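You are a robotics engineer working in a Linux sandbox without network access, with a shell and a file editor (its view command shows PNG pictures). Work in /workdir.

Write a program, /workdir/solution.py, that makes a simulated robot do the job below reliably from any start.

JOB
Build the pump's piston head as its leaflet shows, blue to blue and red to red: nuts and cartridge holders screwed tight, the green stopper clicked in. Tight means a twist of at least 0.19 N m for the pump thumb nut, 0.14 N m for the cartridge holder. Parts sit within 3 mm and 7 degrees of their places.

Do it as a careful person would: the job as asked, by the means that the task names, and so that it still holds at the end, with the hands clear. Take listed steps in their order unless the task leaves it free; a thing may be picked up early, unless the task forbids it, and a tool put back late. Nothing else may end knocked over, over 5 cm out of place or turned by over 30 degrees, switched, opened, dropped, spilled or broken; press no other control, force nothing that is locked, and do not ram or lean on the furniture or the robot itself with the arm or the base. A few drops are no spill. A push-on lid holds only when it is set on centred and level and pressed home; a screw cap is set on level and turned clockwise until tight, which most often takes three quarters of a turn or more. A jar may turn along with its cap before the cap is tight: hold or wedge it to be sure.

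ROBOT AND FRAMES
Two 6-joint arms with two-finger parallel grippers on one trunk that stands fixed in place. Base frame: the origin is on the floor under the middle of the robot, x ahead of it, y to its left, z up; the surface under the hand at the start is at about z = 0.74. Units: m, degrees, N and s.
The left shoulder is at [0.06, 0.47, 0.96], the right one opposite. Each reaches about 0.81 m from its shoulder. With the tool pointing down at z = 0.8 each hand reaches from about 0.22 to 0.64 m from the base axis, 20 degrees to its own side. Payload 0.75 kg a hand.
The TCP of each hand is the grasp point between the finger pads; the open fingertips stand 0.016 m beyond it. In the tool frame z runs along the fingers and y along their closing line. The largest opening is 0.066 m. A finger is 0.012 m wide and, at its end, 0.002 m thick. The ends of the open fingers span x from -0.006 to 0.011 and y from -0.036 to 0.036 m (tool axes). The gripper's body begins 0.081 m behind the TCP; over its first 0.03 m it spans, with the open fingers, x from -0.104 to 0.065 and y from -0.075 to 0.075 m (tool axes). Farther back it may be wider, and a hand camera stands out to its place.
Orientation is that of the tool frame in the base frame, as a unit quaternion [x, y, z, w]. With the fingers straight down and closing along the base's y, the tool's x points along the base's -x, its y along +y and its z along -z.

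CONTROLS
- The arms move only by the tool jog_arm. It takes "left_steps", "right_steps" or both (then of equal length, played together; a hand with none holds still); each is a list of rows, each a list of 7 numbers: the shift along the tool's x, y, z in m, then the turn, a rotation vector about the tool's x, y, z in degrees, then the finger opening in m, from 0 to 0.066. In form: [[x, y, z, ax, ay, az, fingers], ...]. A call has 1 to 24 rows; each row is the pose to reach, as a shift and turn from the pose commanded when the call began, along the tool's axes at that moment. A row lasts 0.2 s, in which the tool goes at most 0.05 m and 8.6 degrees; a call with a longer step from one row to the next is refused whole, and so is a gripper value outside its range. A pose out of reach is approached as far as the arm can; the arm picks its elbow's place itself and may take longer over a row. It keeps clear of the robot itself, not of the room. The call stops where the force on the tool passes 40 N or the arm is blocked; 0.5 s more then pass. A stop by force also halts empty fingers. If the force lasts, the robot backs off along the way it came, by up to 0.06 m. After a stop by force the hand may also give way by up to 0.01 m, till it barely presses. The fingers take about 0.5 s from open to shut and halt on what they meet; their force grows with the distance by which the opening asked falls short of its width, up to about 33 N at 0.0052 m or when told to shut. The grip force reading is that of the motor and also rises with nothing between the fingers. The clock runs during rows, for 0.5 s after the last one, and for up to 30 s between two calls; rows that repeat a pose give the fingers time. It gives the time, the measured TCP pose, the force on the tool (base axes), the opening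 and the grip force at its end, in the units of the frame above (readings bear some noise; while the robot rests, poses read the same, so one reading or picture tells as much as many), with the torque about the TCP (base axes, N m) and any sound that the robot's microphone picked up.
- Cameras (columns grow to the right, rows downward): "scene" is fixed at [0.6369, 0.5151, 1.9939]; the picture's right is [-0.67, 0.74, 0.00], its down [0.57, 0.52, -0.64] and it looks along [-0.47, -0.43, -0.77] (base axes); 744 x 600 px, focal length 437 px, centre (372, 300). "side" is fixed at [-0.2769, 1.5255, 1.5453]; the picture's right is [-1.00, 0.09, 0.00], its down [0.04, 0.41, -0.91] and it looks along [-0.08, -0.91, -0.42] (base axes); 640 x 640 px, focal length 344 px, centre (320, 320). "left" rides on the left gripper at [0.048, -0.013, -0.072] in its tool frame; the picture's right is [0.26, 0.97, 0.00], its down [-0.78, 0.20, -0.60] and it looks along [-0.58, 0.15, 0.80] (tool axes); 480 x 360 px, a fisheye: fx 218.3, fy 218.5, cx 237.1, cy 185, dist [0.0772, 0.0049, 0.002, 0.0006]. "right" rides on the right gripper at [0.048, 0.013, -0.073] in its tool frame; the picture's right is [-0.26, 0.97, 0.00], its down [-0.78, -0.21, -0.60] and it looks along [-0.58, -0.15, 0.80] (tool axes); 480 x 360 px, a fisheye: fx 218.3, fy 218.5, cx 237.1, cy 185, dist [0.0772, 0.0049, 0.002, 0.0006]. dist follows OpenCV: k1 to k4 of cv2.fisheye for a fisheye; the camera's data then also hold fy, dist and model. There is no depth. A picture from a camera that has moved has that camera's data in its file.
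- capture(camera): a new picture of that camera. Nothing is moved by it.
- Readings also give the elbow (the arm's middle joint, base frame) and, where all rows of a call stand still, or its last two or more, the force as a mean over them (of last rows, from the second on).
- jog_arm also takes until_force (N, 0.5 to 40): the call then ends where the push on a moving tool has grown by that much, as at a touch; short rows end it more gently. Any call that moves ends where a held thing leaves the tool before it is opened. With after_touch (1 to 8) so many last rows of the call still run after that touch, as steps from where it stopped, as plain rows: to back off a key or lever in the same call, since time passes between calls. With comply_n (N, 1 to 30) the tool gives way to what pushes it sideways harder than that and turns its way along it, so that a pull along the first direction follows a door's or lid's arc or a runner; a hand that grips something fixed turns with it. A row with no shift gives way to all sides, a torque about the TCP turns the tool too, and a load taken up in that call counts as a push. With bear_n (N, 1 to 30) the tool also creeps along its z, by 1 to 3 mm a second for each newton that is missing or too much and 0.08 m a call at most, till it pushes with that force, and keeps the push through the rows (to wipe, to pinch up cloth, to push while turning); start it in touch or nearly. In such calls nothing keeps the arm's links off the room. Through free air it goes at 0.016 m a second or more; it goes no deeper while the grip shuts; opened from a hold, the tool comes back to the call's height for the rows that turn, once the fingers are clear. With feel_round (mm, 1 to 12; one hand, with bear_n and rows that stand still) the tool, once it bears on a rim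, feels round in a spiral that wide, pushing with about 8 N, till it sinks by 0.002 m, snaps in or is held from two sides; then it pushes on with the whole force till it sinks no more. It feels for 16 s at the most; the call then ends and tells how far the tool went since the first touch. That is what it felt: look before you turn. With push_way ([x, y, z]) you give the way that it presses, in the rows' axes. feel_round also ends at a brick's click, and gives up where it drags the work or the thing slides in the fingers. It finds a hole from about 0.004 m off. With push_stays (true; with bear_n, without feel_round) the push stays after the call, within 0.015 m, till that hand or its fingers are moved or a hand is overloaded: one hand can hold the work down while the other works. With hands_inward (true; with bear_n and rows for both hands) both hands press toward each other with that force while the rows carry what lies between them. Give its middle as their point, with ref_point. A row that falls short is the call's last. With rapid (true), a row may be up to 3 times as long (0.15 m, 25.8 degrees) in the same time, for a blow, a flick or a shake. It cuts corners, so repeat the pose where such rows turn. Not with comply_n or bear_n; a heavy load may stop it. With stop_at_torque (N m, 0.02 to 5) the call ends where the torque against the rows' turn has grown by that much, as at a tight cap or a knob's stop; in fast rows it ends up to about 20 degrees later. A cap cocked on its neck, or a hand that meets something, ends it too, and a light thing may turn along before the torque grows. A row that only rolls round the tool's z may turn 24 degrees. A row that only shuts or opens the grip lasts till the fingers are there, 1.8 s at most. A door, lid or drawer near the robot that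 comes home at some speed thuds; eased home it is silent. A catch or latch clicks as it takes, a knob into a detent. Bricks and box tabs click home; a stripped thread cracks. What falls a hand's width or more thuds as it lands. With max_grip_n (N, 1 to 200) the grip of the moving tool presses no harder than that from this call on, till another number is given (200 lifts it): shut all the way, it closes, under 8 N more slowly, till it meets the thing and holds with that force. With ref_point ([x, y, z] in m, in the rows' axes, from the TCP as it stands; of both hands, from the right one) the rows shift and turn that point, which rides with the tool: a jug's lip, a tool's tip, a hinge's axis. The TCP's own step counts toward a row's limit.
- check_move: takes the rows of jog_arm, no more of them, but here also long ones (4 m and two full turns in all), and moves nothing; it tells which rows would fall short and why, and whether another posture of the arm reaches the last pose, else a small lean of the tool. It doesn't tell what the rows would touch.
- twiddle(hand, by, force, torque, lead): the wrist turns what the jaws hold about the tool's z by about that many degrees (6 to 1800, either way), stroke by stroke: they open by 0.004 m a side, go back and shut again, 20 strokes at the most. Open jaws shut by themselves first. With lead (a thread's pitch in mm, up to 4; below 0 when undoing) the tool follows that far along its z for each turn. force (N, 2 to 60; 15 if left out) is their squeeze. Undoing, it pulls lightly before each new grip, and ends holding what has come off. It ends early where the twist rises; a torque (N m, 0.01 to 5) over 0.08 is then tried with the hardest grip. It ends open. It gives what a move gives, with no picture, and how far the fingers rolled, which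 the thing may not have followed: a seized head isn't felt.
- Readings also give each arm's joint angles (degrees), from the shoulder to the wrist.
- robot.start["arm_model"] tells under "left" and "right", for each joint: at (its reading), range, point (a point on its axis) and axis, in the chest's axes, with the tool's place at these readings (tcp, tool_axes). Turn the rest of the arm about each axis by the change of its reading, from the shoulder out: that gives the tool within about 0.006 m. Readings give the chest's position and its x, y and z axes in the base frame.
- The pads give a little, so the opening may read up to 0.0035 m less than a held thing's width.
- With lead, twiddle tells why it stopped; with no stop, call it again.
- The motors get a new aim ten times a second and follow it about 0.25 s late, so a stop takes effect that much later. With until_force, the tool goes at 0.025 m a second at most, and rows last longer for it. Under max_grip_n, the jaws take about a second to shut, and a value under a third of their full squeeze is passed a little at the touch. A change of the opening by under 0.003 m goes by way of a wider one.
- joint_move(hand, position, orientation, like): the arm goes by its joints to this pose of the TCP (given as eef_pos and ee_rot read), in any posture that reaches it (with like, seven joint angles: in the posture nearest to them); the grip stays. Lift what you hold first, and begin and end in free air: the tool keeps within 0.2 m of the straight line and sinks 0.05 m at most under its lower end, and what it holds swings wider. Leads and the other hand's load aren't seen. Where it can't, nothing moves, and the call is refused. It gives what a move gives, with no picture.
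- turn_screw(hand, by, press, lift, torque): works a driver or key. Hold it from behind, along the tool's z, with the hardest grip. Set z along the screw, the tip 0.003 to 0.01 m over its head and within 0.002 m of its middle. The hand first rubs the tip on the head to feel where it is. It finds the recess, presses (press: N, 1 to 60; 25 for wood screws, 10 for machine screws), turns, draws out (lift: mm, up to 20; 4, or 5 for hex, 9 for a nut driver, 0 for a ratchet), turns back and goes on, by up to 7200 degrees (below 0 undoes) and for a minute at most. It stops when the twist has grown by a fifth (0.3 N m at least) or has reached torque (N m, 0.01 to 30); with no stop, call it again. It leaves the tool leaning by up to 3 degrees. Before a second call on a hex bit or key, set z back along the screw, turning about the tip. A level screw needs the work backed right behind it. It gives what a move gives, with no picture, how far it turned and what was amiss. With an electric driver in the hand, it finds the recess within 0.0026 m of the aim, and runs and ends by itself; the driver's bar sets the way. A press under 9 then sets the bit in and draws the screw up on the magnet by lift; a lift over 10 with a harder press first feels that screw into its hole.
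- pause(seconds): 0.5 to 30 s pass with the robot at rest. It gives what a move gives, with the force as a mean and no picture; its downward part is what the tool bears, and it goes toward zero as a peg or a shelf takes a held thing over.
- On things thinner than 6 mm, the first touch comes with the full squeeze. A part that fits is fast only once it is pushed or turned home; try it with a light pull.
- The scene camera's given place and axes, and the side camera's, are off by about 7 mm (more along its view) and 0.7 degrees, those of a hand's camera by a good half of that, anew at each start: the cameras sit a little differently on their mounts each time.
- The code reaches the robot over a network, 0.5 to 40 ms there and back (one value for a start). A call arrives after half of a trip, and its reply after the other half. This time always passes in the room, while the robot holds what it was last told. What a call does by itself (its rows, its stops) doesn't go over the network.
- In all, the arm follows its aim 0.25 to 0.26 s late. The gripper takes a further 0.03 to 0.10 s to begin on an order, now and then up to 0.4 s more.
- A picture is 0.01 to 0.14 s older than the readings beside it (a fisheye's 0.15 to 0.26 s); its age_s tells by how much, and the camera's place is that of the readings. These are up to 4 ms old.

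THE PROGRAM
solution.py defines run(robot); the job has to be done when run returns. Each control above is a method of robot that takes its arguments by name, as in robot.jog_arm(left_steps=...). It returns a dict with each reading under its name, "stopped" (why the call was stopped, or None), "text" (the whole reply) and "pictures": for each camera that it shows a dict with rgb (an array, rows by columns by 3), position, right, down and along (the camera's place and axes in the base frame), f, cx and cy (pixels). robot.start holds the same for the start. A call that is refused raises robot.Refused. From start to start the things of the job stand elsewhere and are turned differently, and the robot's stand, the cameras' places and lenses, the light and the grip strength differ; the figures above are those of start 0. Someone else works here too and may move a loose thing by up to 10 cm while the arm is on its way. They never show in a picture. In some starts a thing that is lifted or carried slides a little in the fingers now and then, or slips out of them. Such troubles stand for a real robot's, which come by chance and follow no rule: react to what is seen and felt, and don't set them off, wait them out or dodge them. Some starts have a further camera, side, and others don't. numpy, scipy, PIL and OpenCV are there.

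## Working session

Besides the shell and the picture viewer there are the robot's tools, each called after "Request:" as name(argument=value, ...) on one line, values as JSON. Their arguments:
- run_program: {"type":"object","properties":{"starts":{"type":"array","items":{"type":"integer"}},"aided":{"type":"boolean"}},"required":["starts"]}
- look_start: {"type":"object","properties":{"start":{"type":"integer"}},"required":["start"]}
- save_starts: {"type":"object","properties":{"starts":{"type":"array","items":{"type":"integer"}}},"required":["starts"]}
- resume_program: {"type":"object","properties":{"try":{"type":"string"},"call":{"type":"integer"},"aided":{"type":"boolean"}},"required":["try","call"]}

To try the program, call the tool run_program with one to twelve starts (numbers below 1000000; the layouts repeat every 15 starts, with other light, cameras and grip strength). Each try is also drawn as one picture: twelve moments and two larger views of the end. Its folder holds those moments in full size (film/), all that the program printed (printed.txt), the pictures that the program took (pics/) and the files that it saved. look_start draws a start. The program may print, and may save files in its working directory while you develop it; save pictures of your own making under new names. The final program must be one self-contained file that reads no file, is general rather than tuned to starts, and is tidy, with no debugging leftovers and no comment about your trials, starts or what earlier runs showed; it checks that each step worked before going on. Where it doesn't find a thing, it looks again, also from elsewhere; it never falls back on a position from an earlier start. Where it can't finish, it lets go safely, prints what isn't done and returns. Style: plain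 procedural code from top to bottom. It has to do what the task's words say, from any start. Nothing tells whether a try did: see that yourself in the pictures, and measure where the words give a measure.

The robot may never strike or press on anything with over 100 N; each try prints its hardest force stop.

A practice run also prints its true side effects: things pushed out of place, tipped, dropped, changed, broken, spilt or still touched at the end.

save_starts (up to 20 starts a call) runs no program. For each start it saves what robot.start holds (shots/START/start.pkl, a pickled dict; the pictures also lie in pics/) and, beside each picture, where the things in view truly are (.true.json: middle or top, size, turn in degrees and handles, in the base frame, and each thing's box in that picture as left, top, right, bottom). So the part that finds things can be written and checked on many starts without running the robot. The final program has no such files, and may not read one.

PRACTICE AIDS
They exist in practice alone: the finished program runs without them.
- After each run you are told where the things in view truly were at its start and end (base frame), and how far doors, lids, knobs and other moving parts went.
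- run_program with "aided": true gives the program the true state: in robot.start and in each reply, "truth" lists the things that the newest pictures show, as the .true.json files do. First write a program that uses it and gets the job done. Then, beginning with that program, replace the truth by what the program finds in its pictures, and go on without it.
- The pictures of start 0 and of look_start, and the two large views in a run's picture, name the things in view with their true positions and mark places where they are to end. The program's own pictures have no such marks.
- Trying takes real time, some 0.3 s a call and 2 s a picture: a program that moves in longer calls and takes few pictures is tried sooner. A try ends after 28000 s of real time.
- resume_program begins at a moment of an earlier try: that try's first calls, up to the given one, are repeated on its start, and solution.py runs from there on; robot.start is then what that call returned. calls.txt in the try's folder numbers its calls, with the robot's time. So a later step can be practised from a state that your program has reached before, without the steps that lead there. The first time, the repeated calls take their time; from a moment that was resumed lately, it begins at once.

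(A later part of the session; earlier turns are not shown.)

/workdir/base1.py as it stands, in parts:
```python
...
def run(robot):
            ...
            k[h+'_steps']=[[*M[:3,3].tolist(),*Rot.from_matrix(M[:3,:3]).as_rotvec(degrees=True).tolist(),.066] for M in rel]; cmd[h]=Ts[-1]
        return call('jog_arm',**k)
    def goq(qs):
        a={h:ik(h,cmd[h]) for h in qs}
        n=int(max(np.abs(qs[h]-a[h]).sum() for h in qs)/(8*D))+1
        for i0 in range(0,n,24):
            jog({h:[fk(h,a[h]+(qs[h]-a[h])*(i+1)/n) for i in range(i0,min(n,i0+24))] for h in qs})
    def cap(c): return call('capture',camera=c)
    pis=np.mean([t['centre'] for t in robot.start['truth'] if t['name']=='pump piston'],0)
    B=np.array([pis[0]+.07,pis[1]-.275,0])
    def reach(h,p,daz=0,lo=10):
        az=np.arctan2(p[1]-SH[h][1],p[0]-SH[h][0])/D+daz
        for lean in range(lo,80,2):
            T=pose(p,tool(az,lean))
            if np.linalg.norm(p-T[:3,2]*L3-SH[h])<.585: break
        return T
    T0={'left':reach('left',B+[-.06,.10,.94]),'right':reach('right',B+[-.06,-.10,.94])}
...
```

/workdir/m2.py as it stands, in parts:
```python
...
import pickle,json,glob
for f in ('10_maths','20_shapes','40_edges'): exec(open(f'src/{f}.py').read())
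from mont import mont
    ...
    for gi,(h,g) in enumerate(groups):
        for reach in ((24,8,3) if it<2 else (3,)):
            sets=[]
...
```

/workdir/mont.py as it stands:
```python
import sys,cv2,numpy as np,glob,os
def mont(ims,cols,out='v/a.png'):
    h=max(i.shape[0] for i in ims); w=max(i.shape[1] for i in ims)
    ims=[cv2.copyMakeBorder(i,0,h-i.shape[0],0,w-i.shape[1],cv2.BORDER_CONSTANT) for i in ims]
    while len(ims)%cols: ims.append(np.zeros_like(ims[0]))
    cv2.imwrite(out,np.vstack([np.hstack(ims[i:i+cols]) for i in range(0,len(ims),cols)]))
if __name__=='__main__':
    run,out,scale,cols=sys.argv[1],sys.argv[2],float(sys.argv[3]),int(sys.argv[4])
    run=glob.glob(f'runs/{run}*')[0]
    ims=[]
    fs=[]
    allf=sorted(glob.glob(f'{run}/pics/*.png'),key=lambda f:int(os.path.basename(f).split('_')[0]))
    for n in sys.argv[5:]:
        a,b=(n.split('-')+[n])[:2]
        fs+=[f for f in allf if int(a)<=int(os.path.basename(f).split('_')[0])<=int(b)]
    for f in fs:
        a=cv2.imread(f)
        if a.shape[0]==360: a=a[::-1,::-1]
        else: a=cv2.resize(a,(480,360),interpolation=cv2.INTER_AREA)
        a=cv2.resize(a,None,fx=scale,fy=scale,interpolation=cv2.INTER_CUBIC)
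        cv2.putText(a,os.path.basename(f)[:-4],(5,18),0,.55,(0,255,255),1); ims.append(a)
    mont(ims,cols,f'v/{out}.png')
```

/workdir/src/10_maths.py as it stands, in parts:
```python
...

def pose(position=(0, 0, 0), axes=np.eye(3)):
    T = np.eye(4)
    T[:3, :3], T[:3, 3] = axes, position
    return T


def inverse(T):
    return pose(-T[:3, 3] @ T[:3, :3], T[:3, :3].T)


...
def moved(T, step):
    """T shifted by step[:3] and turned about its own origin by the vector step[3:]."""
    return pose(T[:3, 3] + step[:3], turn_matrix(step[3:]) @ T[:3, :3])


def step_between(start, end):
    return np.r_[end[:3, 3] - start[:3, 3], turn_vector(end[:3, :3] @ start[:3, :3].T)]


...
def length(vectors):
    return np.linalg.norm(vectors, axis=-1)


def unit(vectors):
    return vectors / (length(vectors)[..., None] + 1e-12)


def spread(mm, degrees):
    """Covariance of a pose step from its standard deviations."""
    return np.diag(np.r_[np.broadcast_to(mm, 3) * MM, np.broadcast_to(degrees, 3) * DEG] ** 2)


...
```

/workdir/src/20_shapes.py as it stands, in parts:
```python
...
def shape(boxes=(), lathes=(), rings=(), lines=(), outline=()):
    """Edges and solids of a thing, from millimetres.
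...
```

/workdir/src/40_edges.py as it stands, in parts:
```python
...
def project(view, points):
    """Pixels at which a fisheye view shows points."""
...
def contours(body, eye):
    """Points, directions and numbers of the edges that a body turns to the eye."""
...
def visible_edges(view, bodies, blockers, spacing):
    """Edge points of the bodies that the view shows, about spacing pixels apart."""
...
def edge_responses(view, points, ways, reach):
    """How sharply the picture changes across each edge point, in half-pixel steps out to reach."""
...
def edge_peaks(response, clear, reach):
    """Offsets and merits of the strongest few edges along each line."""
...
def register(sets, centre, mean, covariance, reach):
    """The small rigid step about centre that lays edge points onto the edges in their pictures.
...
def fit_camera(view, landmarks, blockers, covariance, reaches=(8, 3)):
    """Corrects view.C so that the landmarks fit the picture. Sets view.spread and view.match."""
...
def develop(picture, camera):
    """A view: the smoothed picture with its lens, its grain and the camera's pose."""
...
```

View /workdir/v/a.png

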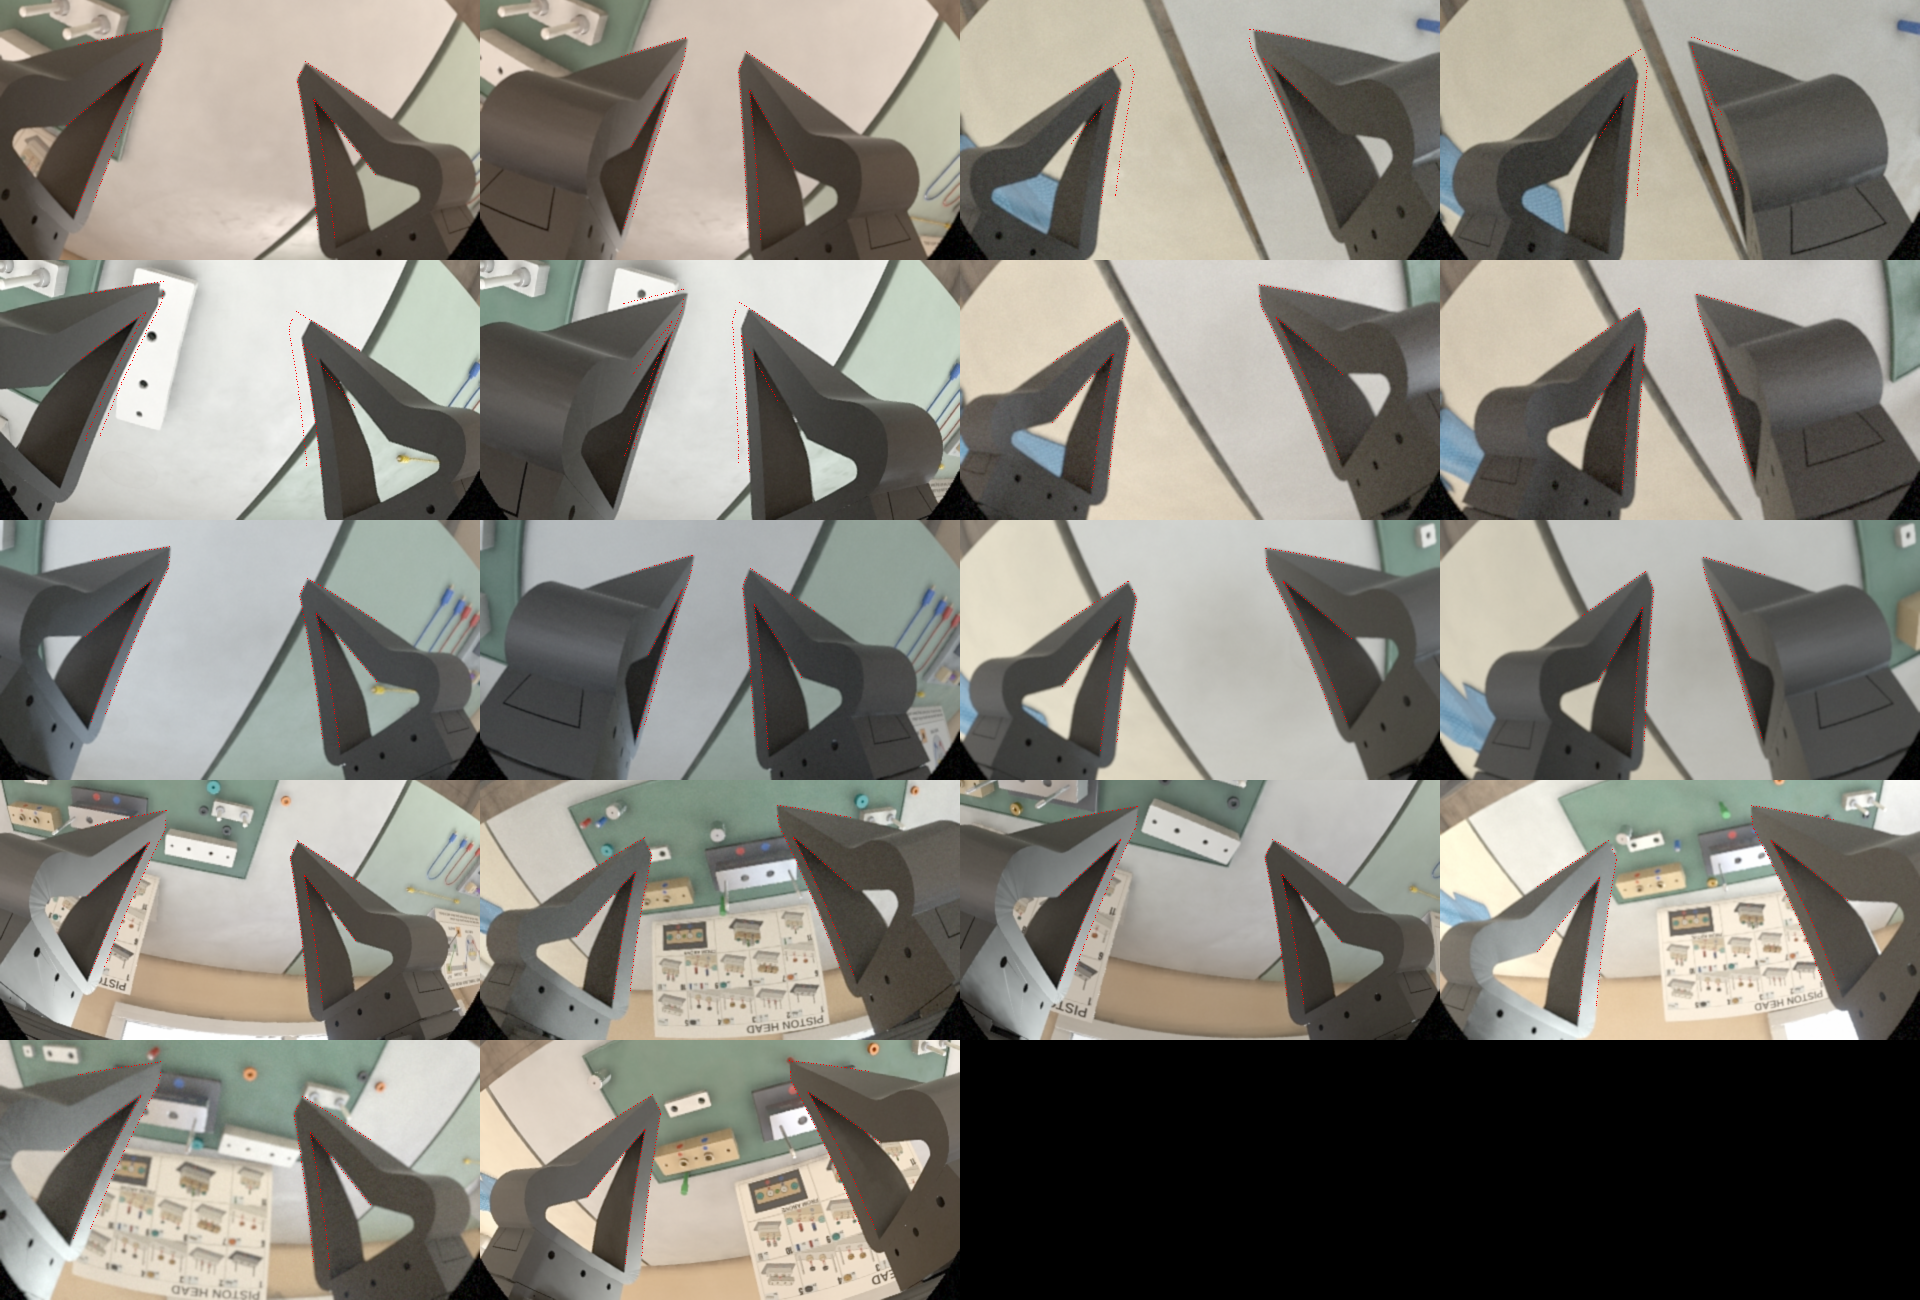

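```bash
cd /workdir; sed -i 's/^V=dict(.*/V=dict(A=(6.7,.08,17.5),B=(-2.5,.07,17.4),J2=(-26.2,6.6,-49.2),I=(17,22.8,-30.1),A2=(7.5,2.3,17.5),C=(1.1,2,-.6),D=(-17.3,7,-52),E=(9.6,6.2,-43))/; s/if it<2 else/if it<4 else/' m2.py; python3 m2.py
```

```text
0 0.11885813977643267
1 0.11840962880839645
2 0.11699539665079234
3 0.11545580339734596
4 0.11542501567680105
A [ 6.65  0.08 15.76]
B [-1.41  0.   15.58]
J2 [-24.09   6.25 -47.65]
I [ 17.58  22.03 -30.3 ]
A2 [ 7.98  1.83 16.96]
C [ 2.11  1.89 -2.36]
D [-15.93   6.86 -52.57]
E [ 10.35   6.14 -43.96]
[[ 1.33  1.57  2.32 -0.05  0.13  0.24]
 [-0.46  6.9   3.54 -0.32  0.27  0.45]
 [-2.52  1.64  6.58  0.03 -0.16 -0.35]
 [ 0.86  2.56 -1.62 -0.49 -0.31 -0.25]
 [ 1.23 -1.27 -1.75 -0.43  0.15  0.47]
 [ 2.45  0.54 -1.4  -0.16  0.02  0.03]
 [ 6.25  1.48 -5.54 -0.11 -0.2   0.1 ]
 [ 1.44  3.85 -4.54 -0.    0.03 -0.09]
 [ 1.52 -4.09 -2.37  0.03 -0.14  0.08]
 [ 0.15 -0.89  1.93  0.03  0.16  0.21]
 [ 0.11  2.91  0.06 -0.07 -0.2  -0.2 ]
 [ 0.19 -1.96 -3.39 -0.24  0.03  0.43]] [-0.01  0.6   0.15 -0.09 -0.01 -0.01] [2.74 2.83 3.23 0.21 0.24 0.29]
```

```bash
cd /workdir; cat > m3.py <<'EOF'
# scene measurement
import pickle,json,glob,sys,time
for f in ('10_maths','20_shapes','40_edges'): exec(open(f'src/{f}.py').read())
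from mont import mont
from scipy.spatial import cKDTree
np.set_printoptions(precision=2,suppress=True,linewidth=170)
def mount(h):
    s=SIDE[h]; A=np.array([[.256*s,.9666,0],[-.7754,.2053*s,-.5972],[-.5772,.153*s,.8021]]).T
    return pose([.0483,-.0122*s,-.0729],Rotation.from_matrix(A).as_matrix())
FE=np.array([[(6.65,.08,15.76),(-1.41,0,15.58)],[(-1.41,0,15.58),(-22.96,5.94,-44.49)],[(7.98,1.83,16.96),(15.18,16.98,-18.49)],[(2.11,1.89,-2.36),(-15.93,6.86,-52.57)],[(2.11,1.89,-2.36),(10.35,6.14,-43.96)]])
FH=[np.array([(7,0,16),(-2,0,16),(8.5,2.5,16),(-2,2.5,16),(18.5,5.5,-38),(18.5,26,-38),(-25,6,-48),(-25,26,-40)]),np.array([(x,y,z) for y in (6,26.5) for x,z in ((18,-37),(25.5,-45),(27,-51),(24,-57),(19,-82),(-20,-82),(-26,-50))])]
def fmask(v,M,w):
    C=v.C; v.C=M; m=np.zeros(v.clear.shape,'u1')
    for s in (-1,1):
        for H in FH:
            P=(H*MM+(0,w/2,0))*(1,s,1); P=np.vstack([(P[:,None]*t+P*(1-t)).reshape(-1,3) for t in(.25,.5)])
            cv2.fillConvexPoly(m,cv2.convexHull(project(v,P).round().astype('i4')),1)
    v.C=C; v.clear=v.clear*(1-cv2.dilate(m,np.ones((5,5),'u1')))
def campose(p): return pose(p['position'],Rotation.from_matrix(np.array([p['right'],p['down'],p['along']]).T).as_matrix())
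def fitmount(h,pics):
    M=mount(h); body=SimpleNamespace(T=np.eye(4),shape=shape(lines=[(e+(0,33,0))*(1,s,1) for e in FE for s in(-1,1)])); vs=[develop(p,M) for p in pics]
    for reach in (28,8,3,3):
        for v in vs: v.C=M
        step,_,me=register([(v,*visible_edges(v,[body],[],5)[:2]) for v in vs],M[:3,3],step_between(mount(h),M),spread(3,.3),reach); M=moved(M,-step)
    return M
P=dict(tx0=-210,tx1=110,ty=350,tz=4,pz=12,bz=48,bx=24.5,by=78,sy=63.5,sr=3,sz=127,br=9,dx=-41,dy=25,dr=8,px=55,py=95,
 r1x=-65,r1y=275,r1a=15,r1b=40,r1z=16,r2x=-65,r2y=-195,r2a=13,r2b=36,r2z=12,r2h=23,r2r=6.5,r3x=-65,r3y=-280,r3a=10,r3z=15,r3r=4.5,lx0=-206,lx1=-190,ly=60,
 hx=25,hy=78,hz=30,hs=63.5,hsr=4,hr=5,kx=25,ky=78,kz=36,ks=63.5,ksr=4,kr=4.5,kb=9.5,kbi=6.5,kbz=42,kd=-18,kdr=4,kfz=18,kfr=7,cz=25,cr=8,rr=4,rz=66)
try: P.update(json.load(open('dims.json')))
except: pass
def tray(p):
    p=SimpleNamespace(**p)
    lab=[(p.lx0,-p.ly,.3),(p.lx0,p.ly,.3),(p.lx1,p.ly,.3),(p.lx1,-p.ly,.3)]
    return shape(boxes=[(-p.bx,p.bx,-p.by,p.by,p.pz-3,p.bz),(p.r1x-p.r1a,p.r1x+p.r1a,p.r1y-p.r1b,p.r1y+p.r1b,0,p.r1z),(p.r2x-p.r2a,p.r2x+p.r2a,p.r2y-p.r2b,p.r2y+p.r2b,0,p.r2z),(p.r3x-p.r3a,p.r3x+p.r3a,p.r3y-p.r3a,p.r3y+p.r3a,0,p.r3z)],
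      outline=[(-p.px,p.px,-p.py,p.py,0,p.pz)],lathes=[(0,s*p.sy,[(p.sr,p.bz),(p.sr,p.sz-3),(1,p.sz)]) for s in(-1,1)],
      rings=[((0,s*25,p.bz),p.br,2) for s in(-1,1)]+[((p.dx,s*p.dy,p.pz),p.dr,2) for s in(-1,1)]+[((p.r2x,p.r2y+s*p.r2h,p.r2z),p.r2r,2) for s in(-1,1)]+[((p.r3x,p.r3y,p.r3z),p.r3r,2)],
      lines=[(lab[i],lab[i-1]) for i in (0,2,3)])
def rim(p):
    s=shape(outline=[(p['tx0'],p['tx1'],-p['ty'],p['ty'],-6,p['tz'])]); s.boxes[:,2]=-.004; s.boxes[:,5]=.002; return s
def housing(p):
    p=SimpleNamespace(**p)
    return shape(boxes=[(-p.hx,p.hx,-p.hy,p.hy,0,p.hz)],rings=[((0,s*y,p.hz),r,2) for s in(-1,1) for y,r in((25,p.hr),(p.hs,p.hsr))])
def head(p):
    p=SimpleNamespace(**p)
    return shape(boxes=[(-p.kx,p.kx,-p.ky,p.ky,0,p.kz)],lathes=[(0,s*25,[(p.kb,p.kz),(p.kb,p.kbz)]) for s in(-1,1)],rings=[((0,0,p.kz),p.kr,2)]+[r for s in(-1,1) for r in (((0,s*p.ks,p.kz),p.ksr,2),((0,s*25,p.kbz),p.kbi,2),((0,s*25,p.kbz),p.kb,2),((p.kd,s*25,p.kz),p.kdr,2),((-p.kx,s*25,p.kfz),p.kfr,0))])
def piston(p):
    p=SimpleNamespace(**p)
    return shape(lathes=[(0,0,[(p.cr,0),(p.cr,p.cz),(p.rr,p.cz),(p.rr,p.rz),(2,68)])],rings=[((0,0,p.cz),p.cr,2)])
def groupsof(k): return [rim] if k[0]=='t' else [housing] if k[0]=='h' else [head] if k[0]=='k' else [piston] if k in('cz','cr','rr','rz') else [tray]
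S={f:f(P) for f in (tray,rim,housing,head,piston)}
def scene(s):
    tr=json.load(open(f'shots/{s}/pics/000_scene.true.json'))['things']; g=lambda n:[t for t in tr if t['name']==n]
    c=np.mean([t['centre'] for t in g('pump piston')],0); B=np.array([c[0]+.065,c[1]-.275,.746])
    bs=[(tray,pose(B)),(rim,pose(B))]+[(piston,pose([*t['centre'][:2],.746])) for t in g('pump piston')]
    for n,f in (('wash housing',housing),('pump head',head)):
        t=g(n)[0]
        if t['yaw']==-90: bs.append((f,pose([*t['centre'][:2],.746])))
    return [SimpleNamespace(f=f,T=T,shape=S[f]) for f,T in bs]
def draw(v,bodies,blk=(),z=2):
    im=cv2.resize(v.image.astype('u1')[...,::-1].copy(),None,fx=z,fy=z,interpolation=cv2.INTER_CUBIC); m=cv2.resize(v.clear,None,fx=z,fy=z); im[(m>0)&(m<1)]=(255,128,0)
    for q in project(v,visible_edges(v,bodies,blk,2)[0]): im[int(round((q[1]+.5)*z-.5)),int(round((q[0]+.5)*z-.5))]=(0,0,255)
    return im[::-1,::-1].copy()
if __name__=='__main__':
    try: CS=pickle.load(open('cams.pkl','rb'))
    except: CS={}
    views=[]
    for run,s in [('002',0),('005',0)]+[('003',s) for s in (0,2,3,5,9,13)]:
        for h in HANDS:
            fs=sorted(glob.glob(f'runs/{run}_start{s}/pics/*_{h}.png'))[1:]
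            if run=='005': fs=fs[5:]
            pics=[dict(json.load(open(f[:-3]+'json')),rgb=cv2.imread(f)[...,::-1]) for f in fs]
            M=fitmount(h,pics[-3:]); CS[(run,s,h)]=M
            for i,(f,p) in enumerate(zip(fs,pics)):
                v=develop(p,campose(p)@inverse(mount(h))@M); fmask(v,M,.066); v.sc=scene(s); v.C0=v.C; v.f=f
                if f in CS: v.C=CS[f]
                fit_camera(v,v.sc,[],spread(10,2),(8,3) if f in CS else (24,8,3))
                if v.match>.4 and v.support>80:
                    CS[f]=v.C
                    if not(run=='003' and h=='right' and 1<i<15): views.append(v)
                else: print('bad',f,v.match,v.support)
    keys=[k for k in P if k not in ('r1y','dy','sz','rz')]
    for it in range(3):
        S.update({f:f(P) for f in S}); Sd={k:groupsof(k)[0]({**P,k:P[k]+.2}) for k in keys}
        H=np.eye(len(keys))*.1; g=np.zeros(len(keys)); res=[]
        for v in views:
            for b in v.sc: b.shape=S[b.f]
            fit_camera(v,v.sc,[],spread(5,1),(3,)); CS[v.f]=v.C
            X,U,N=visible_edges(v,v.sc,[],3); R=int(sys.argv[1]) if it==0 else 3
            px,ac,resp,cl=edge_responses(v,X,U,R); off,me=edge_peaks(resp,cl,R); w=me*np.exp(-.5*(off/(R/2.5))**2); o=off[np.arange(len(X)),w.argmax(1)]; w=w.max(1)
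            sl=np.stack([((project(v,X+1e-5*e)-px)*ac).sum(1)/1e-5 for e in np.eye(3)],1); Jc=np.c_[sl,np.cross(X-v.C[:3,3],sl)]
            Jd=np.zeros((len(X),len(keys)))
            for bi,b in enumerate(v.sc):
                sel=N//1000==bi
                if not sel.any(): continue
                for j,k in enumerate(keys):
                    if groupsof(k)[0] is not b.f: continue
                    X2,U2,N2=contours(SimpleNamespace(T=b.T,shape=Sd[k]),v.C[:3,3])
                    dd,ii=cKDTree(np.c_[X2,N2],balanced_tree=False).query(np.c_[X[sel],N[sel]%1000]); d=X2[ii]-X[sel]; um=unit(U2[ii]+U[sel]); d-=um*(d*um).sum(1)[:,None]
                    Jd[sel,j]=(d*sl[sel]).sum(1)/.2*(length(d)<.0005)
            A=Jc.T@(w[:,None]*Jc)+np.eye(6); Bm=Jc.T@(w[:,None]*Jd)
            H+=Jd.T@(w[:,None]*Jd)-Bm.T@np.linalg.solve(A,Bm); g+=Jd.T@(w*o)-Bm.T@np.linalg.solve(A,Jc.T@(w*o)); res.append(np.abs(o[w>.3]))
        d=np.linalg.solve(H,g)
        for k,x in zip(keys,d): P[k]+=x*1.2
        print(it,len(views),np.median(np.concatenate(res)),np.mean([v.match for v in views]))
    print({k:round(float(x),1) for k,x in P.items()}); json.dump(P,open('dims.json','w')); pickle.dump(CS,open('cams.pkl','wb'))
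    mont([draw(v,v.sc) for v in [views[i] for i in (4,6,10,20,40,-1)]],2)
EOF
export OMP_NUM_THREADS=1; time python3 m3.py 8
```

```text
bad runs/002_start0/pics/016_left.png 0.0 0.0
bad runs/002_start0/pics/007_right.png 0.0 0.0
bad runs/002_start0/pics/009_right.png 0.96333826 41.423546
bad runs/003_start13/pics/111_left.png 0.38852972 273.13638
0 158 0.47524129413068295 0.6276898
1 158 0.2523047924041748 0.72690225
2 158 0.2283964604139328 0.74322796
{'tx0': -209.7, 'tx1': 109.0, 'ty': 349.6, 'tz': 2.2, 'pz': 14.2, 'bz': 49.2, 'bx': 25.2, 'by': 77.9, 'sy': 62.9, 'sr': 2.8, 'sz': 127.0, 'br': 7.8, 'dx': -40.8, 'dy': 25.0, 'dr': 7.8, 'px': 52.6, 'py': 92.2, 'r1x': -65.0, 'r1y': 275.0, 'r1a': 15.7, 'r1b': 40.6, 'r1z': 17.3, 'r2x': -64.7, 'r2y': -195.5, 'r2a': 13.6, 'r2b': 35.3, 'r2z': 11.0, 'r2h': 23.3, 'r2r': 6.0, 'r3x': -65.3, 'r3y': -281.6, 'r3a': 9.8, 'r3z': 11.4, 'r3r': 4.2, 'lx0': -206.0, 'lx1': -188.9, 'ly': 60.2, 'hx': 25.2, 'hy': 78.0, 'hz': 29.6, 'hs': 63.0, 'hsr': 3.1, 'hr': 4.1, 'kx': 25.2, 'ky': 77.8, 'kz': 33.5, 'ks': 62.8, 'ksr': 2.9, 'kr': 2.9, 'kb': 7.9, 'kbi': 5.9, 'kbz': 39.5, 'kd': -18.5, 'kdr': 3.9, 'kfz': 17.6, 'kfr': 6.3, 'cz': 25.4, 'cr': 7.9, 'rr': 4.0, 'rz': 66.0}
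real	0m36.838s
user	0m35.895s
sys	0m0.725s
```

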